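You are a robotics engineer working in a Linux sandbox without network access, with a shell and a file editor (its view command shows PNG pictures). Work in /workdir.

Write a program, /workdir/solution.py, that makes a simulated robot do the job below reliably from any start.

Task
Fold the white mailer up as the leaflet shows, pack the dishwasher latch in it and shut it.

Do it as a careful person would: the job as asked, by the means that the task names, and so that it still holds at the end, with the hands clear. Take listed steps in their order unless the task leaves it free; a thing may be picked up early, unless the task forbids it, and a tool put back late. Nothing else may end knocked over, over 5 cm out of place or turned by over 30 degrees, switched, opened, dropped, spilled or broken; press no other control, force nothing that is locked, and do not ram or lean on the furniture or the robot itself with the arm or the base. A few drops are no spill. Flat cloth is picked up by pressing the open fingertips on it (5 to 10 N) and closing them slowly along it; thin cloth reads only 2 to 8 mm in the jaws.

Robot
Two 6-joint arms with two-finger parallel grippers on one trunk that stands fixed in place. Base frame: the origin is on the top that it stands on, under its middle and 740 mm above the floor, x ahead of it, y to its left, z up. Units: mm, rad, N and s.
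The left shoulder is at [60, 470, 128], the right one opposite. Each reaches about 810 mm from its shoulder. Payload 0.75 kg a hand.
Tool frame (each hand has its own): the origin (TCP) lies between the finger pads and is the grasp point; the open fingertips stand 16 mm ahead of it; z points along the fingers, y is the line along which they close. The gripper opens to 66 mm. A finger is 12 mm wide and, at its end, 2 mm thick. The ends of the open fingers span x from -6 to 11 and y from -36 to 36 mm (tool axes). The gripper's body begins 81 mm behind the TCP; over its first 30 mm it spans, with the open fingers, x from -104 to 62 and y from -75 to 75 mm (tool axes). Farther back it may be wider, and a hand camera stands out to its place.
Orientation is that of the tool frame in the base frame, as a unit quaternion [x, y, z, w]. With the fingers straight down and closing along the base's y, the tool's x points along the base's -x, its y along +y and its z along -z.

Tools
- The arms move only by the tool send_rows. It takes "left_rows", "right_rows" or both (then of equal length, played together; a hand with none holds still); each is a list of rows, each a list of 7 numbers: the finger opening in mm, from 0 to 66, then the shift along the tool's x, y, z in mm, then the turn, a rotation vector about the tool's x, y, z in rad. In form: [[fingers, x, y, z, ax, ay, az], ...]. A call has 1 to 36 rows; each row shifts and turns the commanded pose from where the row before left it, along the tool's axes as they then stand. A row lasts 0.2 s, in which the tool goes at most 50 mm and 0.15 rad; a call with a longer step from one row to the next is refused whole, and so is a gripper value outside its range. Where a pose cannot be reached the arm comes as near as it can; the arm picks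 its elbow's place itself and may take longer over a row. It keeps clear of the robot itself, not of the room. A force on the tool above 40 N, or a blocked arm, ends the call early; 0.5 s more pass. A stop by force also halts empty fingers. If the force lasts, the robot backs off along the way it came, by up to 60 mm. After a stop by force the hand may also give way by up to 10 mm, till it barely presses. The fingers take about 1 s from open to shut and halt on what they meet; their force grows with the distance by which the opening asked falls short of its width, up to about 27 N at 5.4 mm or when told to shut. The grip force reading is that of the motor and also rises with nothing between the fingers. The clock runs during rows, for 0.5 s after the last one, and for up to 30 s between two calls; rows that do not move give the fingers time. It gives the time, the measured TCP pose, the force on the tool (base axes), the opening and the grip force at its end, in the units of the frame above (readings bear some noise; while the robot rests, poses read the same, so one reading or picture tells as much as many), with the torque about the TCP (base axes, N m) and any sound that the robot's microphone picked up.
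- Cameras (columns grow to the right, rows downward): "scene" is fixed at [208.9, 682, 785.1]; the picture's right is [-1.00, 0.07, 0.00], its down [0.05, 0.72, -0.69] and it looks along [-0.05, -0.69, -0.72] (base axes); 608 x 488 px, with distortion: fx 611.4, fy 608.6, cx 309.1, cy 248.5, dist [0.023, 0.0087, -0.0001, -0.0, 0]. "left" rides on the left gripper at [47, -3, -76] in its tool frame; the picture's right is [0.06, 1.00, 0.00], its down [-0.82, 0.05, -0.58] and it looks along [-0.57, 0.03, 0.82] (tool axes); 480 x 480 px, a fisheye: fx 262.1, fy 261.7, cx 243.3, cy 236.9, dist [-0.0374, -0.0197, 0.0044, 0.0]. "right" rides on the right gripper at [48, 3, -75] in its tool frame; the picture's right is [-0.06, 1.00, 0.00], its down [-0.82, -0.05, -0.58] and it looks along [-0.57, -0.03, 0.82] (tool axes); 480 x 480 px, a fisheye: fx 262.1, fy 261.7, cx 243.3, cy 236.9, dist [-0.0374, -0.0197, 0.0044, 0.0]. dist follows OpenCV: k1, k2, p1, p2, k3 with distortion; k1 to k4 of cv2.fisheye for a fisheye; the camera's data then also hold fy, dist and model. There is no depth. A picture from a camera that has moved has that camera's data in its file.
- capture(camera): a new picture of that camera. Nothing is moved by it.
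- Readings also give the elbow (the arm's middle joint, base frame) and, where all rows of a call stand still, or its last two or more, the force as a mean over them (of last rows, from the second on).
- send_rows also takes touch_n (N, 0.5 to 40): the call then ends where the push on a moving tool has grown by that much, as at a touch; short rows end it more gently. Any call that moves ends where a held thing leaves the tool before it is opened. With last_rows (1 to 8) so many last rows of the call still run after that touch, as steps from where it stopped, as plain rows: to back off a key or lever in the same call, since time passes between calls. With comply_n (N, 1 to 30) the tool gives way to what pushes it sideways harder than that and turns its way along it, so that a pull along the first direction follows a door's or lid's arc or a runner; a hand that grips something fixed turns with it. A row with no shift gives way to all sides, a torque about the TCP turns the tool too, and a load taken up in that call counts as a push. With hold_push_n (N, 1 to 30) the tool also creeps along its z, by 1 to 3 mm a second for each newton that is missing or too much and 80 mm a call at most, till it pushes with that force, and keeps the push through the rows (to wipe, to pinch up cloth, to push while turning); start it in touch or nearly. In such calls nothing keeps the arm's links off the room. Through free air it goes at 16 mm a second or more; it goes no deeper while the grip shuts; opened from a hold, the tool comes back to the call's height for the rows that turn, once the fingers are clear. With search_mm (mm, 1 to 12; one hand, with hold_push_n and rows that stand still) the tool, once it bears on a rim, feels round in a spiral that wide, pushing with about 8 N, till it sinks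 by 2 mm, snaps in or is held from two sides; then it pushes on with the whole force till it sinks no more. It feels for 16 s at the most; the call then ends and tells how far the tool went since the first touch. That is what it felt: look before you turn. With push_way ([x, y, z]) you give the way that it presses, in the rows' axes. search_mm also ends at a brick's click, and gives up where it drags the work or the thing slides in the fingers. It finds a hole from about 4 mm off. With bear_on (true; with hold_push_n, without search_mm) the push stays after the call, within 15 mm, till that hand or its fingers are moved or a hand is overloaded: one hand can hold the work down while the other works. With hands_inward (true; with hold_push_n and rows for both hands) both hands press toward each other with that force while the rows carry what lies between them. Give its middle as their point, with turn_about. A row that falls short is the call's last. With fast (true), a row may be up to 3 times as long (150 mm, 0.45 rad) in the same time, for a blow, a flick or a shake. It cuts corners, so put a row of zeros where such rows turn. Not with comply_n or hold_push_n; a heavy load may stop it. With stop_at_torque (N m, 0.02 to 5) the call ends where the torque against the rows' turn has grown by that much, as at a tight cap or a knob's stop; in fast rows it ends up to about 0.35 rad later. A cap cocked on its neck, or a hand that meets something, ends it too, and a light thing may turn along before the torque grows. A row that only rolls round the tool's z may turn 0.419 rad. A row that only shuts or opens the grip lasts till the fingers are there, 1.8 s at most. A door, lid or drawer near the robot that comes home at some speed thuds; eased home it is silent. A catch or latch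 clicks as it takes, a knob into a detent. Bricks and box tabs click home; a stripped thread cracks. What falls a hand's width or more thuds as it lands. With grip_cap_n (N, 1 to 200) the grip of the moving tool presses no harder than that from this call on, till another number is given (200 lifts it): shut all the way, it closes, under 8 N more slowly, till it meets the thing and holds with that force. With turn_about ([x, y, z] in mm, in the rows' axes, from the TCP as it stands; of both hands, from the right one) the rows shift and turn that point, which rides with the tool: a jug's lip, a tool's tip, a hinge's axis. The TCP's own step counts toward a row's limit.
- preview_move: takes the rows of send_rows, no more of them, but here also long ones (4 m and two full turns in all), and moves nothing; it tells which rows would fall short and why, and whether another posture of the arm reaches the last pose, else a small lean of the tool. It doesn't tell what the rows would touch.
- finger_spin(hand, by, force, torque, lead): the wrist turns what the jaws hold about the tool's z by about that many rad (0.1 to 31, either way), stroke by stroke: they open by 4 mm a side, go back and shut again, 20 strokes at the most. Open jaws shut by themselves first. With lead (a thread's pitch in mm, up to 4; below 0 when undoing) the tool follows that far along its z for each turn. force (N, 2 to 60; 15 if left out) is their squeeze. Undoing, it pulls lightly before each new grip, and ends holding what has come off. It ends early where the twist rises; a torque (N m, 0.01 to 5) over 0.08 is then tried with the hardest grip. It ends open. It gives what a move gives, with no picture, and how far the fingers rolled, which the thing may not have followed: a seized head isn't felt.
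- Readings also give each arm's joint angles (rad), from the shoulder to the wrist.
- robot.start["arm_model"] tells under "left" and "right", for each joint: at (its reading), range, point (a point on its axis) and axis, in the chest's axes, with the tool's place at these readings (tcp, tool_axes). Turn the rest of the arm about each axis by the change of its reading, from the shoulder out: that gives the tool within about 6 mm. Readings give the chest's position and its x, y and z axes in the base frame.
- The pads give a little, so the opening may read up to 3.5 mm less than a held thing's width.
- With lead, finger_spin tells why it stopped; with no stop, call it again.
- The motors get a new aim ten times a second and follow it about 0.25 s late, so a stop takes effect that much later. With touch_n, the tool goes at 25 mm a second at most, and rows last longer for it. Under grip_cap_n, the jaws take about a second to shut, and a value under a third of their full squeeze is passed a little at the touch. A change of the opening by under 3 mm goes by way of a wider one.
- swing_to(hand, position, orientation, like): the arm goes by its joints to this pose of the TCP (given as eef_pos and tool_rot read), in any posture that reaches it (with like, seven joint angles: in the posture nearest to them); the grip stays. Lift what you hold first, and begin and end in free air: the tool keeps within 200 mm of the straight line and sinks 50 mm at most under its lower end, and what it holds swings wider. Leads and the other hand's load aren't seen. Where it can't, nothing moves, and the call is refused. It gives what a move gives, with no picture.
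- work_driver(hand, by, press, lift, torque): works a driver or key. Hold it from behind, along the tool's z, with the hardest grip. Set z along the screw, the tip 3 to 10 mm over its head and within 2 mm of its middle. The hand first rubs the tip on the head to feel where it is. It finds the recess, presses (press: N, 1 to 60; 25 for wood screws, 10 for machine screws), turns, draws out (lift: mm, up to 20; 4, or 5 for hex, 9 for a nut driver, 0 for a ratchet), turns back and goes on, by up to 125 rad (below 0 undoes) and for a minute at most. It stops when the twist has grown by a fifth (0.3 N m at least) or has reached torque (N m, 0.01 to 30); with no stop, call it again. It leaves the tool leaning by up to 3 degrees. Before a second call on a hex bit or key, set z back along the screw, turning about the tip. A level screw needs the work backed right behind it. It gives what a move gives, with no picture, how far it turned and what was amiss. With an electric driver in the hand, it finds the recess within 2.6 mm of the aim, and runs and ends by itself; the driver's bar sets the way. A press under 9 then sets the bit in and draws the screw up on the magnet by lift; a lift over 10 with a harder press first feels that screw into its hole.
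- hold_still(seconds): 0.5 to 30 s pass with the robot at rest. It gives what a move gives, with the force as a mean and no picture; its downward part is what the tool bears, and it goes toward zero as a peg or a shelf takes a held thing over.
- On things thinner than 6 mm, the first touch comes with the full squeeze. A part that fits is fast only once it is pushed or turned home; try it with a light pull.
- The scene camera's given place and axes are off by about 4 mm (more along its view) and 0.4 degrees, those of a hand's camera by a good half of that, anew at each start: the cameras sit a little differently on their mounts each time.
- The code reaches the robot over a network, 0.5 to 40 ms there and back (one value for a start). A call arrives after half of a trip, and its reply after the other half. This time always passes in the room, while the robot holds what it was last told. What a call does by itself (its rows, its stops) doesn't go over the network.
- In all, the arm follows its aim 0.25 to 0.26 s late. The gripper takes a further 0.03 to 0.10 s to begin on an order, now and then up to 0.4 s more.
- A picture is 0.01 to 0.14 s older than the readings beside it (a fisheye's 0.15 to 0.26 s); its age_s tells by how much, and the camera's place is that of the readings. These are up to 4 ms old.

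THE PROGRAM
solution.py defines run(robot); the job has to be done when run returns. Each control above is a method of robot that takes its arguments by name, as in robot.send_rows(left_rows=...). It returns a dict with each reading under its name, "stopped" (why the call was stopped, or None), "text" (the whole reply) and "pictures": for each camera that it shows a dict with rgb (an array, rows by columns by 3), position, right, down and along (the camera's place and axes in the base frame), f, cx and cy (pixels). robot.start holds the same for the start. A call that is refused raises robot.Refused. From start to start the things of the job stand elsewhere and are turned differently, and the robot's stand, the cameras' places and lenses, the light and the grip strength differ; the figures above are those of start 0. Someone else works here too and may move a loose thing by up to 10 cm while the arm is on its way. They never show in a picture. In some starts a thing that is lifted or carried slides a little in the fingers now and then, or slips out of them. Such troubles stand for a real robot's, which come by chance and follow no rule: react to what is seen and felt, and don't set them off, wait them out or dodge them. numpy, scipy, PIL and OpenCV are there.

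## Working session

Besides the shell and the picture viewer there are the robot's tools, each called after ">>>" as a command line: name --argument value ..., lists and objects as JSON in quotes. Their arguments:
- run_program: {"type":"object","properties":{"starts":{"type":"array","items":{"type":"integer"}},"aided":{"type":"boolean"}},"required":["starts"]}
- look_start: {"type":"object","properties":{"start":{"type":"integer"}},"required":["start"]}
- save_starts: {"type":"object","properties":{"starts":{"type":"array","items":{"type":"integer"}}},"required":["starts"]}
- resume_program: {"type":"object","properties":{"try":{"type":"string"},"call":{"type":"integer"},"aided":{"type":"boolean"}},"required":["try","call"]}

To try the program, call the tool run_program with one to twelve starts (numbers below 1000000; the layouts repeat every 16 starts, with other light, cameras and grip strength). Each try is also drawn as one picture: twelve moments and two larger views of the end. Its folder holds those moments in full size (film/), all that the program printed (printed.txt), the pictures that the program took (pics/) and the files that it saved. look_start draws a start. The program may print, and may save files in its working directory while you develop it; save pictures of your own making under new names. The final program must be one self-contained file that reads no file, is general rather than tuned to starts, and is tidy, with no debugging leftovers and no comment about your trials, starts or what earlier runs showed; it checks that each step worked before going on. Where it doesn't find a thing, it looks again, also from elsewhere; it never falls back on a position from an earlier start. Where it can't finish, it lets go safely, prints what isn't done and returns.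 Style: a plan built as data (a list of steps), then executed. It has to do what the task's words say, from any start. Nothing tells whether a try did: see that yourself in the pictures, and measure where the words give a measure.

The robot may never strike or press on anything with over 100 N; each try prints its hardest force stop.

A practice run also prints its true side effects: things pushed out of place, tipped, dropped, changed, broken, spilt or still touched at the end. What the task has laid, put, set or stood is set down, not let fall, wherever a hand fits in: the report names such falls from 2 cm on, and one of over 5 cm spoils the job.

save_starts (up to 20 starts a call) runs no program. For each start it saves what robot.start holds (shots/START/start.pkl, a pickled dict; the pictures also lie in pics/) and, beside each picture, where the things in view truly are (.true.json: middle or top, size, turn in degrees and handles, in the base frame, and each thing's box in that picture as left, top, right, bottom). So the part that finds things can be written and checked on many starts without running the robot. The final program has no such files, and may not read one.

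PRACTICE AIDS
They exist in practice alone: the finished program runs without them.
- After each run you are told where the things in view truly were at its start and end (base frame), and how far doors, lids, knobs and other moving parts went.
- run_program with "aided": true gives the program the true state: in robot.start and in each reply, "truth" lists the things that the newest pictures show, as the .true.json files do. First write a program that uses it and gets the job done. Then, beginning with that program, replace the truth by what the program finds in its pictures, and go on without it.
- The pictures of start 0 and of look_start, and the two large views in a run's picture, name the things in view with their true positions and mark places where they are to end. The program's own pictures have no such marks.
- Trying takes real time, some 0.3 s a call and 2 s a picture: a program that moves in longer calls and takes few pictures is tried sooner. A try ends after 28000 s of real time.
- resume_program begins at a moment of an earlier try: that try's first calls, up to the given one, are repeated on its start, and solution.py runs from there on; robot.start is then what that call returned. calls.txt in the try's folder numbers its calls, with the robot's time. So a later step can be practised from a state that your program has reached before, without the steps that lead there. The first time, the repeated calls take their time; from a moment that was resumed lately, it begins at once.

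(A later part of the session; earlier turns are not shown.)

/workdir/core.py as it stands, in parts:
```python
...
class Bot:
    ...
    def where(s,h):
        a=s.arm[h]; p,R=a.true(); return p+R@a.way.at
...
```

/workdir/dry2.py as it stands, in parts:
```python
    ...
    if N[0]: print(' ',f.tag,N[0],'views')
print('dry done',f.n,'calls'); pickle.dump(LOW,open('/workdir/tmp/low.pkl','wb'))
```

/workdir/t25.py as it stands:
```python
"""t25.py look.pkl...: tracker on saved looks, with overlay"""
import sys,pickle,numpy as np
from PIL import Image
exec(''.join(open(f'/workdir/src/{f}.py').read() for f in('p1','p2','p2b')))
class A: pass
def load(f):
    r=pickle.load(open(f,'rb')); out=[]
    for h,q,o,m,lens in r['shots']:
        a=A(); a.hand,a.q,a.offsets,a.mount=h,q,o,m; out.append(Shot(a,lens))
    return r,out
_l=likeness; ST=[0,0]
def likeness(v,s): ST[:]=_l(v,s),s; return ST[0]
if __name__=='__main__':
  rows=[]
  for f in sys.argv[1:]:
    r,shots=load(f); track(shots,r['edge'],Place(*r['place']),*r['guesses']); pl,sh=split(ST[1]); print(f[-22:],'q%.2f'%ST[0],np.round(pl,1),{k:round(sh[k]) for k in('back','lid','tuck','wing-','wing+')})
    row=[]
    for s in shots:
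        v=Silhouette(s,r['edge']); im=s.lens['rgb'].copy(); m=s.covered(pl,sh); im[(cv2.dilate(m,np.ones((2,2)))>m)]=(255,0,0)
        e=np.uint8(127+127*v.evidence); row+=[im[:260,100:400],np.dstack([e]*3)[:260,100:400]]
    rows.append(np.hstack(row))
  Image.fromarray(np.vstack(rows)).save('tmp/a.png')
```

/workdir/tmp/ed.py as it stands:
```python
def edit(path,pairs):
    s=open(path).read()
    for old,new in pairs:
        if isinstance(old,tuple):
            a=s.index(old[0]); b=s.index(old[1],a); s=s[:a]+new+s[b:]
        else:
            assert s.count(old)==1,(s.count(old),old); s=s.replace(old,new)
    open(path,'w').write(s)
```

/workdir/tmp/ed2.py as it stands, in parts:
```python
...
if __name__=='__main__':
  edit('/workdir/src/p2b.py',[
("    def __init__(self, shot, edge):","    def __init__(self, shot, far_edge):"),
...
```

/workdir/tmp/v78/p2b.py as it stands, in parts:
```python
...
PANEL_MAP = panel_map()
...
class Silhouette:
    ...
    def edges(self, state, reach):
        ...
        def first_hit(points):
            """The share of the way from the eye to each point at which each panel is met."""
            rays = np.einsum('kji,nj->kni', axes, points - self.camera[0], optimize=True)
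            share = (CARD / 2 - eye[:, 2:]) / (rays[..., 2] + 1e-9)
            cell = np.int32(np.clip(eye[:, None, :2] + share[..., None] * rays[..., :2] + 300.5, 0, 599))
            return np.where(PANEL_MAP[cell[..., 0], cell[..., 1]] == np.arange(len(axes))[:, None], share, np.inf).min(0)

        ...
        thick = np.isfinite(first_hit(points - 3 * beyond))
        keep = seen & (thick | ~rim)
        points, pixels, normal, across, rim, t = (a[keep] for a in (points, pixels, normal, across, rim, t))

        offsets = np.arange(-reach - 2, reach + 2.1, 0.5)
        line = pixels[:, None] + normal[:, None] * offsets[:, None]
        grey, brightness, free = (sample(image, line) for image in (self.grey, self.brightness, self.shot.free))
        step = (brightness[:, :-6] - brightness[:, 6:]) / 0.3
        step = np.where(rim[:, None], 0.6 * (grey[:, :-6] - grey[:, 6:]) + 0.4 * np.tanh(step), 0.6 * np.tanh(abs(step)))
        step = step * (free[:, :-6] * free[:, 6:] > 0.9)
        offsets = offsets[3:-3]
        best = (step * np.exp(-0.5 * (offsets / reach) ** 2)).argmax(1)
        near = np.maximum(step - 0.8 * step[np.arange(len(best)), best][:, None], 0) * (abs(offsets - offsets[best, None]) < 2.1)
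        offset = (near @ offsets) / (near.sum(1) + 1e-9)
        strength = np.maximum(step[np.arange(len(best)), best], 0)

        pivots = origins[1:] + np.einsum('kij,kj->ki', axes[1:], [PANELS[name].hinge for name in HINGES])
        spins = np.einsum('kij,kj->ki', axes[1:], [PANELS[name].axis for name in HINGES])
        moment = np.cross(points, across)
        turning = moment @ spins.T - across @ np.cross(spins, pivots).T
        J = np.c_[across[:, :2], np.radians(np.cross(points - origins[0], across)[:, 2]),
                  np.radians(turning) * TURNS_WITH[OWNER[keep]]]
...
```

```bash
cd /workdir && python3 - <<'E'
import sys; sys.path.insert(0,'/workdir/tmp')
from ed import edit
edit('/workdir/src/p2b.py',[
("            return np.where(PANEL_MAP[cell[..., 0], cell[..., 1]] == np.arange(len(axes))[:, None], share, np.inf).min(0)",
 "            on_panel = PANEL_MAP[cell[..., 0], cell[..., 1]] == np.arange(len(axes))[:, None]\n            return np.where(on_panel, share, np.inf).min(0)"),
("        step = np.where(rim[:, None], 0.6 * (grey[:, :-6] - grey[:, 6:]) + 0.4 * np.tanh(step), 0.6 * np.tanh(abs(step)))",
 "        step = np.where(rim[:, None], 0.6 * (grey[:, :-6] - grey[:, 6:]) + 0.4 * np.tanh(step),\n                        0.6 * np.tanh(abs(step)))"),
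("        near = np.maximum(step - 0.8 * step[np.arange(len(best)), best][:, None], 0) * (abs(offsets - offsets[best, None]) < 2.1)",
 "        near = np.maximum(step - 0.8 * step[np.arange(len(best)), best][:, None], 0)\n        near = near * (abs(offsets - offsets[best, None]) < 2.1)"),
])
E
./mk.sh final; awk 'length>120' solution.py; python3 dry4.py 4 -71 | grep -c FAIL; python3 dry2.py 10 313 | tail -1; python3 t25.py runs/078_start4/look656.pkl 2>&1 | cut -c1-200 | tail -2; mkdir -p tmp/v79; cp src/* tmp/v79/
```

```text
0
dry done 394 calls
078_start4/look656.pkl q0.95 [190.9 -35.2 -24.6] {'back': 94, 'lid': 88, 'tuck': 87, 'wing-': 97, 'wing+': 91}
```

>>> run_program --starts '[116,105,106,107,108,110,111,112,113,114,115,132]'

```text
start 116: the program ran to its end; ended at 1284 s after 686 calls; force stops 0; side effects: none; picture: runs/079_start116/film.png
truly, at the start (base frame, mm): white mailer middle [128.0, 219.0, 2.0], turned -125.0 degrees; dishwasher latch middle [124.0, -192.0, 12.0], turned 49.0 degrees; white mailer inside top [132.0, 216.0, 3.0], turned -125.0 degrees; mailer leaflet middle [459.0, 30.0, 133.0], turned -106.0 degrees; white mailer tuck flap middle [324.0, 80.0, 2.0], turned to -0.0 degrees (shut 90.0, open 0.0); white mailer right lid wing middle [204.0, 42.0, 2.0], turned to 0.0 degrees (shut 90.0, open 0.0); white mailer lid middle [261.0, 125.0, 2.0], turned to -0.0 degrees (shut 90.0, open 0.0); white mailer right back ear middle [128.0, 78.0, 2.0], turned to 0.0 degrees (shut 90.0, open 0.0); white mailer back wall middle [195.0, 171.0, 2.0], turned to -0.0 degrees (shut 90.0, open 0.0); white mailer left inner wall middle [230.0, 362.0, 2.0], turned to 0.0 degrees (shut 90.0, open 0.0); white mailer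 left lid wing middle [320.0, 206.0, 2.0], turned to 0.0 degrees (shut 90.0, open 0.0); white mailer left wall top middle [214.0, 339.0, 2.0], turned to 0.0 degrees (shut 90.0, open 0.0); white mailer left outer wall middle [197.0, 316.0, 2.0], turned to -0.0 degrees (shut 90.0, open 0.0); white mailer right outer wall middle [60.0, 121.0, 2.0], turned to -0.0 degrees (shut 90.0, open 0.0); white mailer left back ear middle [260.0, 265.0, 2.0], turned to 0.0 degrees (shut 90.0, open 0.0); white mailer right wall top middle [43.0, 98.0, 2.0], turned to 0.0 degrees (shut 90.0, open 0.0)
truly, at the end (base frame, mm): white mailer middle [199.0, -33.0, 2.0], turned 65.0 degrees; white mailer inside top [195.0, -32.0, 3.0], turned 65.0 degrees; white mailer left wall top middle [161.0, -115.0, 53.0], turned to 81.3 degrees (shut 90.0, open 0.0); white mailer right wall top middle [236.0, 49.0, 53.0], turned to 85.6 degrees (shut 90.0, open 0.0); white mailer lid middle [198.0, -33.0, 50.0], turned to 90.9 degrees (shut 90.0, open 0.0); white mailer front wall middle [252.0, -58.0, 27.0], turned to 85.2 degrees (shut 90.0, open 0.0); white mailer tuck flap middle [248.0, -56.0, 26.0], turned to 88.5 degrees (shut 90.0, open 0.0); white mailer left inner wall middle [163.0, -112.0, 29.0], turned to 97.8 degrees (shut 90.0, open 0.0); white mailer left outer wall middle [160.0, -118.0, 27.0], turned to 89.5 degrees (shut 90.0, open 0.0); white mailer right lid wing middle [232.0, 40.0, 32.0], turned to 94.9 degrees (shut 90.0, open 0.0); white mailer right outer wall middle [237.0, 52.0, 27.0], turned to 89.5 degrees (shut 90.0, open 0.0); white mailer right inner wall middle [234.0, 45.0, 28.0], turned to 93.5 degrees (shut 90.0, open 0.0); mailer leaflet middle [454.0, 30.0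, 133.0], turned -106.0 degrees; white mailer back wall middle [148.0, -10.0, 27.0], turned to 91.5 degrees (shut 90.0, open 0.0)
truly, parts that move: white mailer tuck flap turns from 90 (shut) to 0 (open) degrees: -0 at the start, -0 to 91.4 on the way, 88.5 at the end; white mailer right lid wing turns from 90 (shut) to 0 (open) degrees: 0 at the start, 0 to 158.3 on the way, 94.9 at the end; white mailer lid turns from 90 (shut) to 0 (open) degrees: -0 at the start, -3.3 to 90.9 on the way, 90.9 at the end; white mailer right back ear turns from 90 (shut) to 0 (open) degrees: 0 at the start, -5.7 to 150.7 on the way, 89.5 at the end; white mailer back wall turns from 90 (shut) to 0 (open) degrees: -0 at the start, -0.1 to 91.5 on the way, 91.5 at the end; white mailer left inner wall turns from 90 (shut) to 0 (open) degrees: 0 at the start, 0 to 108.6 on the way, 97.8 at the end; white mailer left lid wing turns from 90 (shut) to 0 (open) degrees: 0 at the start, 0 to 158.1 on the way, 94.7 at the end; white mailer left wall top turns from 90 (shut) to 0 (open) degrees: 0 at the start, 0 to 96.9 on the way, 81.3 at the end
Trying to slide the blank to the edge of the table: the blank did not come along.
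The latch is packed and the mailer is shut.

start 105: the program ran to its end; ended at 1077 s after 531 calls; force stops 0; side effects: none; picture: runs/079_start105/film.png
truly, at the start (base frame, mm): white mailer middle [239.0, -42.0, 2.0], turned 101.0 degrees; dishwasher latch middle [283.0, 200.0, 12.0], turned 150.0 degrees; white mailer inside top [235.0, -43.0, 3.0], turned 101.0 degrees; white mailer left front ear middle [340.0, -138.0, 2.0], turned to -0.0 degrees (shut 90.0, open 0.0); white mailer left outer wall middle [262.0, -159.0, 2.0], turned to -0.0 degrees (shut 90.0, open 0.0); white mailer left wall top middle [268.0, -187.0, 2.0], turned to 0.0 degrees (shut 90.0, open 0.0); white mailer right front ear middle [295.0, 86.0, 2.0], turned to -0.0 degrees (shut 90.0, open 0.0); white mailer left inner wall middle [273.0, -215.0, 2.0], turned to 0.0 degrees (shut 90.0, open 0.0); white mailer front wall middle [319.0, -26.0, 2.0], turned to 0.0 degrees (shut 90.0, open 0.0); white mailer right inner wall middle [204.0, 131.0, 2.0], turned to 0.0 degrees (shut 90.0, open 0.0); white mailer right wall top middle [209.0, 103.0, 2.0], turned to 0.0 degrees (shut 90.0, open 0.0); white mailer right outer wall middle [215.0, 75.0, 2.0], turned to -0.0 degrees (shut 90.0, open 0.0); white mailer left back ear middle [182.0, -170.0, 2.0], turned to 0.0 degrees (shut 90.0, open 0.0); white mailer back wall middle [158.0, -58.0, 2.0], turned to -0.0 degrees (shut 90.0, open 0.0); white mailer right back ear middle [137.0, 54.0, 2.0], turned to 0.0 degrees (shut 90.0, open 0.0); white mailer left lid wing middle [98.0, -173.0, 2.0], turned to 0.0 degrees (shut 90.0, open 0.0)
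truly, at the end (base frame, mm): white mailer right wall top middle [235.0, 46.0, 53.0], turned to 83.5 degrees (shut 90.0, open 0.0); white mailer left wall top middle [159.0, -118.0, 53.0], turned to 82.1 degrees (shut 90.0, open 0.0); white mailer right lid wing middle [231.0, 37.0, 32.0], turned to 92.9 degrees (shut 90.0, open 0.0); white mailer right outer wall middle [236.0, 49.0, 27.0], turned to 89.5 degrees (shut 90.0, open 0.0); white mailer right inner wall middle [233.0, 42.0, 28.0], turned to 95.6 degrees (shut 90.0, open 0.0); white mailer left lid wing middle [163.0, -111.0, 32.0], turned to 91.9 degrees (shut 90.0, open 0.0); white mailer left inner wall middle [161.0, -115.0, 28.0], turned to 97.1 degrees (shut 90.0, open 0.0); white mailer left outer wall middle [158.0, -121.0, 27.0], turned to 89.5 degrees (shut 90.0, open 0.0); white mailer lid middle [197.0, -36.0, 50.0], turned to 90.9 degrees (shut 90.0, open 0.0); white mailer front wall middle [250.0, -61.0, 27.0], turned to 85.7 degrees (shut 90.0, open 0.0); white mailer tuck flap middle [246.0, -59.0, 26.0], turned to 88.5 degrees (shut 90.0, open 0.0); white mailer back wall middle [146.0, -13.0, 27.0], turned to 91.5 degrees (shut 90.0, open 0.0)
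truly, parts that move: white mailer left front ear turns from 90 (shut) to 0 (open) degrees: -0 at the start, -22.7 to 157.9 on the way, 89.5 at the end; white mailer left outer wall turns from 90 (shut) to 0 (open) degrees: -0 at the start, -0 to 89.9 on the way, 89.5 at the end; white mailer left wall top turns from 90 (shut) to 0 (open) degrees: 0 at the start, 0 to 103.7 on the way, 82.1 at the end; white mailer right front ear turns from 90 (shut) to 0 (open) degrees: -0 at the start, -22.7 to 157 on the way, 89.5 at the end; white mailer left inner wall turns from 90 (shut) to 0 (open) degrees: 0 at the start, 0 to 108.5 on the way, 97.1 at the end; white mailer front wall turns from 90 (shut) to 0 (open) degrees: 0 at the start, 0 to 144.3 on the way, 85.7 at the end; white mailer right inner wall turns from 90 (shut) to 0 (open) degrees: 0 at the start, 0 to 109.3 on the way, 95.6 at the end; white mailer right wall top turns from 90 (shut) to 0 (open) degrees: 0 at the start, 0 to 103.5 on the way, 83.5 at the end
The latch is packed and the mailer is shut.

start 106: the program ran to its end; ended at 1112 s after 562 calls; force stops 0; side effects: none; picture: runs/079_start106/film.png
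truly, at the start (base frame, mm): white mailer middle [192.0, -127.0, 2.0], turned 83.0 degrees; dishwasher latch middle [75.0, 308.0, 12.0], turned 117.0 degrees; white mailer inside top [188.0, -126.0, 3.0], turned 83.0 degrees; white mailer right front ear middle [287.0, -24.0, 2.0], turned to -0.0 degrees (shut 90.0, open 0.0); white mailer right inner wall middle [215.0, 48.0, 2.0], turned to 0.0 degrees (shut 90.0, open 0.0); white mailer right wall top middle [211.0, 20.0, 2.0], turned to 0.0 degrees (shut 90.0, open 0.0); white mailer right outer wall middle [207.0, -9.0, 2.0], turned to -0.0 degrees (shut 90.0, open 0.0); white mailer front wall middle [273.0, -137.0, 2.0], turned to 0.0 degrees (shut 90.0, open 0.0); white mailer left front ear middle [257.0, -251.0, 2.0], turned to -0.0 degrees (shut 90.0, open 0.0); white mailer left outer wall middle [177.0, -245.0, 2.0], turned to -0.0 degrees (shut 90.0, open 0.0); white mailer right back ear middle [127.0, -3.0, 2.0], turned to 0.0 degrees (shut 90.0, open 0.0); white mailer left wall top middle [173.0, -274.0, 2.0], turned to 0.0 degrees (shut 90.0, open 0.0); white mailer left inner wall middle [169.0, -302.0, 2.0], turned to 0.0 degrees (shut 90.0, open 0.0); white mailer back wall middle [110.0, -116.0, 2.0], turned to -0.0 degrees (shut 90.0, open 0.0); white mailer left back ear middle [97.0, -230.0, 2.0], turned to 0.0 degrees (shut 90.0, open 0.0); white mailer right lid wing middle [42.0, -6.0, 2.0], turned to 0.0 degrees (shut 90.0, open 0.0)
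truly, at the end (base frame, mm): white mailer right wall top middle [229.0, 50.0, 53.0], turned to 82.8 degrees (shut 90.0, open 0.0); white mailer left wall top middle [161.0, -117.0, 53.0], turned to 81.6 degrees (shut 90.0, open 0.0); white mailer right lid wing middle [226.0, 41.0, 32.0], turned to 92.5 degrees (shut 90.0, open 0.0); white mailer right outer wall middle [231.0, 53.0, 27.0], turned to 89.5 degrees (shut 90.0, open 0.0); white mailer right inner wall middle [228.0, 46.0, 28.0], turned to 96.3 degrees (shut 90.0, open 0.0); white mailer left front ear middle [192.0, -130.0, 28.0], turned to 89.5 degrees (shut 90.0, open 0.0); white mailer left lid wing middle [164.0, -109.0, 32.0], turned to 92.1 degrees (shut 90.0, open 0.0); white mailer left inner wall middle [162.0, -113.0, 29.0], turned to 97.5 degrees (shut 90.0, open 0.0); white mailer left outer wall middle [159.0, -120.0, 27.0], turned to 89.5 degrees (shut 90.0, open 0.0); white mailer lid middle [195.0, -33.0, 50.0], turned to 90.9 degrees (shut 90.0, open 0.0); white mailer front wall middle [249.0, -56.0, 27.0], turned to 85.3 degrees (shut 90.0, open 0.0); white mailer tuck flap middle [245.0, -54.0, 26.0], turned to 88.5 degrees (shut 90.0, open 0.0); white mailer back wall middle [143.0, -12.0, 27.0], turned to 91.5 degrees (shut 90.0, open 0.0)
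truly, parts that move: white mailer right front ear turns from 90 (shut) to 0 (open) degrees: -0 at the start, -27.5 to 154.8 on the way, 89.4 at the end; white mailer right inner wall turns from 90 (shut) to 0 (open) degrees: 0 at the start, 0 to 110.1 on the way, 96.3 at the end; white mailer right wall top turns from 90 (shut) to 0 (open) degrees: 0 at the start, 0 to 99.7 on the way, 82.8 at the end; white mailer right outer wall turns from 90 (shut) to 0 (open) degrees: -0 at the start, -0.1 to 90.7 on the way, 89.5 at the end; white mailer front wall turns from 90 (shut) to 0 (open) degrees: 0 at the start, 0 to 146 on the way, 85.3 at the end; white mailer left front ear turns from 90 (shut) to 0 (open) degrees: -0 at the start, -27.5 to 157.4 on the way, 89.5 at the end; white mailer left outer wall turns from 90 (shut) to 0 (open) degrees: -0 at the start, -0 to 89.9 on the way, 89.5 at the end; white mailer right back ear turns from 90 (shut) to 0 (open) degrees: 0 at the start, -4 to 153.5 on the way, 89.5 at the end
The latch is packed and the mailer is shut.

start 107: the program ran to its end; ended at 1101 s after 544 calls; force stops 0; side effects: none; picture: runs/079_start107/film.png
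truly, at the start (base frame, mm): white mailer middle [200.0, -152.0, 2.0], turned 57.0 degrees; dishwasher latch middle [194.0, 173.0, 12.0], turned -146.0 degrees; white mailer inside top [197.0, -150.0, 3.0], turned 57.0 degrees; white mailer right inner wall middle [295.0, -4.0, 2.0], turned to 0.0 degrees (shut 90.0, open 0.0); white mailer right wall top middle [280.0, -27.0, 2.0], turned to 0.0 degrees (shut 90.0, open 0.0); white mailer right outer wall middle [264.0, -52.0, 2.0], turned to -0.0 degrees (shut 90.0, open 0.0); white mailer right back ear middle [194.0, -12.0, 2.0], turned to 0.0 degrees (shut 90.0, open 0.0); white mailer right front ear middle [330.0, -99.0, 2.0], turned to -0.0 degrees (shut 90.0, open 0.0); white mailer right lid wing middle [116.0, 21.0, 2.0], turned to 0.0 degrees (shut 90.0, open 0.0); white mailer back wall middle [131.0, -108.0, 2.0], turned to -0.0 degrees (shut 90.0, open 0.0); white mailer front wall middle [269.0, -196.0, 2.0], turned to 0.0 degrees (shut 90.0, open 0.0); white mailer lid middle [63.0, -64.0, 2.0], turned to -0.0 degrees (shut 90.0, open 0.0); white mailer left front ear middle [206.0, -292.0, 2.0], turned to -0.0 degrees (shut 90.0, open 0.0); white mailer left outer wall middle [136.0, -252.0, 2.0], turned to -0.0 degrees (shut 90.0, open 0.0); white mailer tuck flap middle [-1.0, -23.0, 2.0], turned to -0.0 degrees (shut 90.0, open 0.0); white mailer left wall top middle [120.0, -276.0, 2.0], turned to 0.0 degrees (shut 90.0, open 0.0)
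truly, at the end (base frame, mm): white mailer right wall top middle [230.0, 42.0, 53.0], turned to 85.0 degrees (shut 90.0, open 0.0); white mailer left wall top middle [152.0, -121.0, 53.0], turned to 81.0 degrees (shut 90.0, open 0.0); white mailer right lid wing middle [227.0, 34.0, 32.0], turned to 90.8 degrees (shut 90.0, open 0.0); white mailer right outer wall middle [231.0, 45.0, 27.0], turned to 89.5 degrees (shut 90.0, open 0.0); white mailer right inner wall middle [228.0, 38.0, 28.0], turned to 94.1 degrees (shut 90.0, open 0.0); white mailer left lid wing middle [156.0, -113.0, 32.0], turned to 92.5 degrees (shut 90.0, open 0.0); white mailer left inner wall middle [153.0, -117.0, 29.0], turned to 98.0 degrees (shut 90.0, open 0.0); white mailer left outer wall middle [150.0, -124.0, 27.0], turned to 89.5 degrees (shut 90.0, open 0.0); white mailer lid middle [190.0, -39.0, 50.0], turned to 90.9 degrees (shut 90.0, open 0.0); white mailer front wall middle [243.0, -65.0, 27.0], turned to 86.7 degrees (shut 90.0, open 0.0); white mailer tuck flap middle [239.0, -63.0, 26.0], turned to 88.5 degrees (shut 90.0, open 0.0); white mailer back wall middle [140.0, -15.0, 27.0], turned to 91.5 degrees (shut 90.0, open 0.0)
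truly, parts that move: white mailer right inner wall turns from 90 (shut) to 0 (open) degrees: 0 at the start, 0 to 109.2 on the way, 94.1 at the end; white mailer right wall top turns from 90 (shut) to 0 (open) degrees: 0 at the start, 0 to 97 on the way, 85 at the end; white mailer right outer wall turns from 90 (shut) to 0 (open) degrees: -0 at the start, -0.1 to 90.4 on the way, 89.5 at the end; white mailer right back ear turns from 90 (shut) to 0 (open) degrees: 0 at the start, -4 to 150.5 on the way, 89.5 at the end; white mailer right front ear turns from 90 (shut) to 0 (open) degrees: -0 at the start, -24.8 to 154.3 on the way, 89.5 at the end; white mailer right lid wing turns from 90 (shut) to 0 (open) degrees: 0 at the start, 0 to 151.6 on the way, 90.8 at the end; white mailer back wall turns from 90 (shut) to 0 (open) degrees: -0 at the start, -0 to 91.5 on the way, 91.5 at the end; white mailer front wall turns from 90 (shut) to 0 (open) degrees: 0 at the start, 0 to 145 on the way, 86.7 at the end
The latch is packed and the mailer is shut.

start 108: the program ran to its end; ended at 1076 s after 535 calls; force stops 0; side effects: none; picture: runs/079_start108/film.png
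truly, at the start (base frame, mm): white mailer middle [130.0, -202.0, 2.0], turned 102.0 degrees; dishwasher latch middle [60.0, 148.0, 12.0], turned 100.0 degrees; white mailer inside top [126.0, -203.0, 3.0], turned 102.0 degrees; white mailer left front ear middle [233.0, -298.0, 2.0], turned to -0.0 degrees (shut 90.0, open 0.0); white mailer left inner wall middle [167.0, -375.0, 2.0], turned to 0.0 degrees (shut 90.0, open 0.0); white mailer left wall top middle [161.0, -347.0, 2.0], turned to 0.0 degrees (shut 90.0, open 0.0); white mailer left outer wall middle [155.0, -319.0, 2.0], turned to -0.0 degrees (shut 90.0, open 0.0); white mailer left back ear middle [75.0, -331.0, 2.0], turned to 0.0 degrees (shut 90.0, open 0.0); white mailer front wall middle [210.0, -185.0, 2.0], turned to 0.0 degrees (shut 90.0, open 0.0); white mailer back wall middle [50.0, -220.0, 2.0], turned to -0.0 degrees (shut 90.0, open 0.0); white mailer left lid wing middle [-10.0, -335.0, 2.0], turned to 0.0 degrees (shut 90.0, open 0.0); white mailer right front ear middle [185.0, -74.0, 2.0], turned to -0.0 degrees (shut 90.0, open 0.0); white mailer lid middle [-29.0, -236.0, 2.0], turned to -0.0 degrees (shut 90.0, open 0.0)
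truly, at the end (base frame, mm): white mailer right wall top middle [232.0, 47.0, 53.0], turned to 85.5 degrees (shut 90.0, open 0.0); white mailer left wall top middle [157.0, -117.0, 53.0], turned to 82.0 degrees (shut 90.0, open 0.0); white mailer right lid wing middle [229.0, 39.0, 32.0], turned to 92.2 degrees (shut 90.0, open 0.0); white mailer right outer wall middle [233.0, 50.0, 27.0], turned to 89.5 degrees (shut 90.0, open 0.0); white mailer right inner wall middle [230.0, 43.0, 28.0], turned to 93.7 degrees (shut 90.0, open 0.0); white mailer left lid wing middle [161.0, -109.0, 32.0], turned to 91.9 degrees (shut 90.0, open 0.0); white mailer left inner wall middle [158.0, -114.0, 28.0], turned to 97.1 degrees (shut 90.0, open 0.0); white mailer lid middle [194.0, -35.0, 50.0], turned to 90.9 degrees (shut 90.0, open 0.0); white mailer left outer wall middle [156.0, -120.0, 27.0], turned to 89.5 degrees (shut 90.0, open 0.0); white mailer front wall middle [247.0, -59.0, 27.0], turned to 86.1 degrees (shut 90.0, open 0.0); white mailer tuck flap middle [244.0, -57.0, 26.0], turned to 88.5 degrees (shut 90.0, open 0.0); white mailer back wall middle [144.0, -12.0, 27.0], turned to 91.5 degrees (shut 90.0, open 0.0)
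truly, parts that move: white mailer left front ear turns from 90 (shut) to 0 (open) degrees: -0 at the start, -15.5 to 157.1 on the way, 89.5 at the end; white mailer left inner wall turns from 90 (shut) to 0 (open) degrees: 0 at the start, 0 to 109.4 on the way, 97.1 at the end; white mailer left wall top turns from 90 (shut) to 0 (open) degrees: 0 at the start, 0 to 102.6 on the way, 82 at the end; white mailer left outer wall turns from 90 (shut) to 0 (open) degrees: -0 at the start, -0 to 89.9 on the way, 89.5 at the end; white mailer left back ear turns from 90 (shut) to 0 (open) degrees: 0 at the start, -5.9 to 153.2 on the way, 89.5 at the end; white mailer front wall turns from 90 (shut) to 0 (open) degrees: 0 at the start, 0 to 141.9 on the way, 86.1 at the end; white mailer back wall turns from 90 (shut) to 0 (open) degrees: -0 at the start, -0 to 91.5 on the way, 91.5 at the end; white mailer left lid wing turns from 90 (shut) to 0 (open) degrees: 0 at the start, 0 to 153.4 on the way, 91.9 at the end
The latch is packed and the mailer is shut.

start 110: the program ran to its end; ended at 1133 s after 552 calls; force stops 0; side effects: none; picture: runs/079_start110/film.png
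truly, at the start (base frame, mm): white mailer middle [275.0, -146.0, 2.0], turned 82.0 degrees; dishwasher latch middle [162.0, 182.0, 12.0], turned -111.0 degrees; white mailer inside top [271.0, -145.0, 3.0], turned 82.0 degrees; white mailer right inner wall middle [299.0, 29.0, 2.0], turned to 0.0 degrees (shut 90.0, open 0.0); white mailer right wall top middle [295.0, 1.0, 2.0], turned to 0.0 degrees (shut 90.0, open 0.0); white mailer right outer wall middle [291.0, -28.0, 2.0], turned to -0.0 degrees (shut 90.0, open 0.0); white mailer right front ear middle [370.0, -43.0, 2.0], turned to -0.0 degrees (shut 90.0, open 0.0); white mailer left front ear middle [339.0, -270.0, 2.0], turned to -0.0 degrees (shut 90.0, open 0.0); white mailer right back ear middle [210.0, -21.0, 2.0], turned to 0.0 degrees (shut 90.0, open 0.0); white mailer left outer wall middle [259.0, -264.0, 2.0], turned to -0.0 degrees (shut 90.0, open 0.0); white mailer front wall middle [356.0, -157.0, 2.0], turned to -0.0 degrees (shut 90.0, open 0.0); white mailer left wall top middle [255.0, -292.0, 2.0], turned to 0.0 degrees (shut 90.0, open 0.0); white mailer left inner wall middle [251.0, -320.0, 2.0], turned to 0.0 degrees (shut 90.0, open 0.0); white mailer right lid wing middle [126.0, -24.0, 2.0], turned to 0.0 degrees (shut 90.0, open 0.0); white mailer left back ear middle [179.0, -248.0, 2.0], turned to 0.0 degrees (shut 90.0, open 0.0); white mailer back wall middle [193.0, -135.0, 2.0], turned to -0.0 degrees (shut 90.0, open 0.0)
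truly, at the end (base frame, mm): white mailer inside top [189.0, -32.0, 3.0], turned 65.0 degrees; white mailer right wall top middle [231.0, 48.0, 53.0], turned to 86.9 degrees (shut 90.0, open 0.0); white mailer left wall top middle [155.0, -115.0, 53.0], turned to 89.5 degrees (shut 90.0, open 0.0); white mailer right lid wing middle [227.0, 40.0, 32.0], turned to 92.2 degrees (shut 90.0, open 0.0); white mailer right outer wall middle [232.0, 51.0, 27.0], turned to 89.5 degrees (shut 90.0, open 0.0); white mailer right inner wall middle [229.0, 45.0, 28.0], turned to 93.2 degrees (shut 90.0, open 0.0); white mailer left lid wing middle [159.0, -108.0, 32.0], turned to 91.2 degrees (shut 90.0, open 0.0); white mailer left outer wall middle [153.0, -118.0, 27.0], turned to 89.4 degrees (shut 90.0, open 0.0); white mailer lid middle [192.0, -33.0, 50.0], turned to 90.9 degrees (shut 90.0, open 0.0); white mailer left inner wall middle [156.0, -112.0, 28.0], turned to 89.7 degrees (shut 90.0, open 0.0); white mailer front wall middle [246.0, -58.0, 27.0], turned to 85.2 degrees (shut 90.0, open 0.0); white mailer tuck flap middle [242.0, -56.0, 26.0], turned to 88.5 degrees (shut 90.0, open 0.0); white mailer back wall middle [142.0, -10.0, 27.0], turned to 91.5 degrees (shut 90.0, open 0.0)
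truly, parts that move: white mailer right inner wall turns from 90 (shut) to 0 (open) degrees: 0 at the start, 0 to 109.6 on the way, 93.2 at the end; white mailer right wall top turns from 90 (shut) to 0 (open) degrees: 0 at the start, 0 to 101.1 on the way, 86.9 at the end; white mailer right outer wall turns from 90 (shut) to 0 (open) degrees: -0 at the start, -0.1 to 90.5 on the way, 89.5 at the end; white mailer right front ear turns from 90 (shut) to 0 (open) degrees: -0 at the start, -24.5 to 160.1 on the way, 89.7 at the end; white mailer left front ear turns from 90 (shut) to 0 (open) degrees: -0 at the start, -24.5 to 160.1 on the way, 89.4 at the end; white mailer right back ear turns from 90 (shut) to 0 (open) degrees: 0 at the start, -5.7 to 151.6 on the way, 89.5 at the end; white mailer left outer wall turns from 90 (shut) to 0 (open) degrees: -0 at the start, -0 to 90 on the way, 89.4 at the end; white mailer front wall turns from 90 (shut) to 0 (open) degrees: -0 at the start, -0 to 145 on the way, 85.2 at the end
The latch is packed and the mailer is shut.

start 111: the program ran to its end; ended at 1035 s after 509 calls; force stops 0; side effects: none; picture: runs/079_start111/film.png
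truly, at the start (base frame, mm): white mailer middle [192.0, -152.0, 2.0], turned 104.0 degrees; dishwasher latch middle [102.0, 274.0, 12.0], turned 56.0 degrees; white mailer inside top [188.0, -153.0, 3.0], turned 104.0 degrees; white mailer right front ear middle [242.0, -21.0, 2.0], turned to -0.0 degrees (shut 90.0, open 0.0); white mailer front wall middle [271.0, -132.0, 2.0], turned to 0.0 degrees (shut 90.0, open 0.0); white mailer right wall top middle [156.0, -8.0, 2.0], turned to 0.0 degrees (shut 90.0, open 0.0); white mailer right outer wall middle [163.0, -36.0, 2.0], turned to -0.0 degrees (shut 90.0, open 0.0); white mailer right inner wall middle [149.0, 19.0, 2.0], turned to 0.0 degrees (shut 90.0, open 0.0); white mailer left front ear middle [298.0, -244.0, 2.0], turned to -0.0 degrees (shut 90.0, open 0.0); white mailer left inner wall middle [234.0, -323.0, 2.0], turned to 0.0 degrees (shut 90.0, open 0.0); white mailer left wall top middle [227.0, -295.0, 2.0], turned to 0.0 degrees (shut 90.0, open 0.0); white mailer left outer wall middle [220.0, -267.0, 2.0], turned to -0.0 degrees (shut 90.0, open 0.0); white mailer back wall middle [112.0, -172.0, 2.0], turned to -0.0 degrees (shut 90.0, open 0.0); white mailer left back ear middle [141.0, -283.0, 2.0], turned to 0.0 degrees (shut 90.0, open 0.0); white mailer right lid wing middle [8.0, -94.0, 2.0], turned to 0.0 degrees (shut 90.0, open 0.0); white mailer lid middle [34.0, -191.0, 2.0], turned to -0.0 degrees (shut 90.0, open 0.0)
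truly, at the end (base frame, mm): white mailer right wall top middle [228.0, 47.0, 53.0], turned to 81.1 degrees (shut 90.0, open 0.0); white mailer left wall top middle [150.0, -116.0, 53.0], turned to 82.3 degrees (shut 90.0, open 0.0); white mailer right lid wing middle [225.0, 39.0, 32.0], turned to 93.7 degrees (shut 90.0, open 0.0); white mailer right outer wall middle [230.0, 50.0, 27.0], turned to 89.5 degrees (shut 90.0, open 0.0); white mailer right inner wall middle [227.0, 44.0, 29.0], turned to 98.0 degrees (shut 90.0, open 0.0); white mailer left lid wing middle [155.0, -108.0, 32.0], turned to 91.9 degrees (shut 90.0, open 0.0); white mailer left inner wall middle [152.0, -112.0, 28.0], turned to 96.8 degrees (shut 90.0, open 0.0); white mailer lid middle [189.0, -34.0, 50.0], turned to 91.0 degrees (shut 90.0, open 0.0); white mailer left outer wall middle [149.0, -119.0, 27.0], turned to 89.5 degrees (shut 90.0, open 0.0); white mailer front wall middle [242.0, -59.0, 27.0], turned to 85.4 degrees (shut 90.0, open 0.0); white mailer tuck flap middle [238.0, -57.0, 26.0], turned to 88.4 degrees (shut 90.0, open 0.0); white mailer back wall middle [139.0, -10.0, 27.0], turned to 91.4 degrees (shut 90.0, open 0.0)
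truly, parts that move: white mailer right front ear turns from 90 (shut) to 0 (open) degrees: -0 at the start, -28.1 to 158.6 on the way, 89.5 at the end; white mailer front wall turns from 90 (shut) to 0 (open) degrees: 0 at the start, 0 to 146.8 on the way, 85.4 at the end; white mailer right wall top turns from 90 (shut) to 0 (open) degrees: 0 at the start, 0 to 97.5 on the way, 81.1 at the end; white mailer right outer wall turns from 90 (shut) to 0 (open) degrees: -0 at the start, -0.1 to 90.6 on the way, 89.5 at the end; white mailer right inner wall turns from 90 (shut) to 0 (open) degrees: 0 at the start, 0 to 109.3 on the way, 98 at the end; white mailer left front ear turns from 90 (shut) to 0 (open) degrees: -0 at the start, -28.1 to 161.9 on the way, 89.5 at the end; white mailer left inner wall turns from 90 (shut) to 0 (open) degrees: 0 at the start, 0 to 106.2 on the way, 96.8 at the end; white mailer left wall top turns from 90 (shut) to 0 (open) degrees: 0 at the start, 0 to 104.6 on the way, 82.3 at the end
The latch is packed and the mailer is shut.

start 112: the program ran to its end; ended at 1072 s after 541 calls; force stops 0; side effects: none; picture: runs/079_start112/film.png
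truly, at the start (base frame, mm): white mailer middle [142.0, -12.0, 2.0], turned 84.0 degrees; dishwasher latch middle [146.0, 270.0, 12.0], turned -144.0 degrees; white mailer inside top [138.0, -11.0, 3.0], turned 84.0 degrees; white mailer right inner wall middle [162.0, 164.0, 2.0], turned to 0.0 degrees (shut 90.0, open 0.0); white mailer left front ear middle [210.0, -134.0, 2.0], turned to -0.0 degrees (shut 90.0, open 0.0); white mailer right wall top middle [158.0, 135.0, 2.0], turned to 0.0 degrees (shut 90.0, open 0.0); white mailer left inner wall middle [123.0, -187.0, 2.0], turned to 0.0 degrees (shut 90.0, open 0.0); white mailer right front ear middle [235.0, 94.0, 2.0], turned to -0.0 degrees (shut 90.0, open 0.0)
truly, at the end (base frame, mm): white mailer right wall top middle [228.0, 47.0, 52.0], turned to 95.0 degrees (shut 90.0, open 0.0); white mailer left wall top middle [151.0, -117.0, 53.0], turned to 82.4 degrees (shut 90.0, open 0.0); white mailer right lid wing middle [224.0, 38.0, 32.0], turned to 94.8 degrees (shut 90.0, open 0.0); white mailer right outer wall middle [229.0, 50.0, 27.0], turned to 89.5 degrees (shut 90.0, open 0.0); white mailer right inner wall middle [226.0, 44.0, 27.0], turned to 85.0 degrees (shut 90.0, open 0.0); white mailer left lid wing middle [155.0, -108.0, 32.0], turned to 94.0 degrees (shut 90.0, open 0.0); white mailer left inner wall middle [153.0, -113.0, 28.0], turned to 96.8 degrees (shut 90.0, open 0.0); white mailer left outer wall middle [150.0, -120.0, 27.0], turned to 89.5 degrees (shut 90.0, open 0.0); white mailer lid middle [189.0, -35.0, 50.0], turned to 91.1 degrees (shut 90.0, open 0.0); white mailer front wall middle [242.0, -60.0, 27.0], turned to 86.8 degrees (shut 90.0, open 0.0);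 white mailer tuck flap middle [238.0, -58.0, 26.0], turned to 88.3 degrees (shut 90.0, open 0.0); white mailer back wall middle [139.0, -11.0, 27.0], turned to 91.3 degrees (shut 90.0, open 0.0)
truly, parts that move: white mailer right inner wall turns from 90 (shut) to 0 (open) degrees: 0 at the start, 0 to 109.2 on the way, 85 at the end; white mailer left front ear turns from 90 (shut) to 0 (open) degrees: -0 at the start, -27.9 to 156.8 on the way, 89.5 at the end; white mailer right wall top turns from 90 (shut) to 0 (open) degrees: 0 at the start, 0 to 101.2 on the way, 95 at the end; white mailer left inner wall turns from 90 (shut) to 0 (open) degrees: 0 at the start, 0 to 109.3 on the way, 96.8 at the end; white mailer right front ear turns from 90 (shut) to 0 (open) degrees: -0 at the start, -27.9 to 155.4 on the way, 89.5 at the end; white mailer right outer wall turns from 90 (shut) to 0 (open) degrees: -0 at the start, -0.1 to 90.4 on the way, 89.5 at the end; white mailer right back ear turns from 90 (shut) to 0 (open) degrees: 0 at the start, -5.8 to 153 on the way, 89.5 at the end; white mailer front wall turns from 90 (shut) to 0 (open) degrees: 0 at the start, 0 to 146.7 on the way, 86.8 at the end
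The latch is packed and the mailer is shut.

start 113: the program ran to its end; ended at 1032 s after 520 calls; force stops 0; side effects: none; picture: runs/079_start113/film.png
truly, at the start (base frame, mm): white mailer middle [165.0, -120.0, 2.0], turned 101.0 degrees; dishwasher latch middle [149.0, 223.0, 12.0], turned -95.0 degrees; white mailer inside top [161.0, -121.0, 3.0], turned 101.0 degrees; white mailer right front ear middle [223.0, 8.0, 2.0], turned to -0.0 degrees (shut 90.0, open 0.0); white mailer left front ear middle [266.0, -217.0, 2.0], turned to -0.0 degrees (shut 90.0, open 0.0); white mailer front wall middle [246.0, -105.0, 2.0], turned to 0.0 degrees (shut 90.0, open 0.0); white mailer right inner wall middle [132.0, 53.0, 2.0], turned to 0.0 degrees (shut 90.0, open 0.0); white mailer left outer wall middle [187.0, -237.0, 2.0], turned to -0.0 degrees (shut 90.0, open 0.0); white mailer right wall top middle [138.0, 25.0, 2.0], turned to 0.0 degrees (shut 90.0, open 0.0); white mailer left wall top middle [193.0, -265.0, 2.0], turned to 0.0 degrees (shut 90.0, open 0.0); white mailer right outer wall middle [143.0, -3.0, 2.0], turned to -0.0 degrees (shut 90.0, open 0.0); white mailer left inner wall middle [198.0, -293.0, 2.0], turned to 0.0 degrees (shut 90.0, open 0.0); white mailer left back ear middle [107.0, -247.0, 2.0], turned to 0.0 degrees (shut 90.0, open 0.0); white mailer back wall middle [85.0, -135.0, 2.0], turned to -0.0 degrees (shut 90.0, open 0.0); white mailer right back ear middle [65.0, -22.0, 2.0], turned to 0.0 degrees (shut 90.0, open 0.0); white mailer left lid wing middle [23.0, -249.0, 2.0], turned to 0.0 degrees (shut 90.0, open 0.0)
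truly, at the end (base frame, mm): white mailer right wall top middle [239.0, 45.0, 52.0], turned to 91.7 degrees (shut 90.0, open 0.0); white mailer left wall top middle [164.0, -118.0, 53.0], turned to 82.2 degrees (shut 90.0, open 0.0); white mailer right lid wing middle [235.0, 37.0, 32.0], turned to 93.7 degrees (shut 90.0, open 0.0); white mailer left front ear middle [194.0, -133.0, 28.0], turned to 89.4 degrees (shut 90.0, open 0.0); white mailer right outer wall middle [240.0, 48.0, 27.0], turned to 89.5 degrees (shut 90.0, open 0.0); white mailer right inner wall middle [237.0, 42.0, 27.0], turned to 87.5 degrees (shut 90.0, open 0.0); white mailer left lid wing middle [167.0, -111.0, 32.0], turned to 89.1 degrees (shut 90.0, open 0.0); white mailer left inner wall middle [165.0, -115.0, 28.0], turned to 96.9 degrees (shut 90.0, open 0.0); white mailer left outer wall middle [162.0, -121.0, 27.0], turned to 89.5 degrees (shut 90.0, open 0.0); white mailer lid middle [201.0, -36.0, 50.0], turned to 90.9 degrees (shut 90.0, open 0.0); white mailer front wall middle [255.0, -61.0, 27.0], turned to 85.0 degrees (shut 90.0, open 0.0); white mailer tuck flap middle [250.0, -59.0, 26.0], turned to 88.5 degrees (shut 90.0, open 0.0); white mailer back wall middle [150.0, -13.0, 27.0], turned to 91.5 degrees (shut 90.0, open 0.0)
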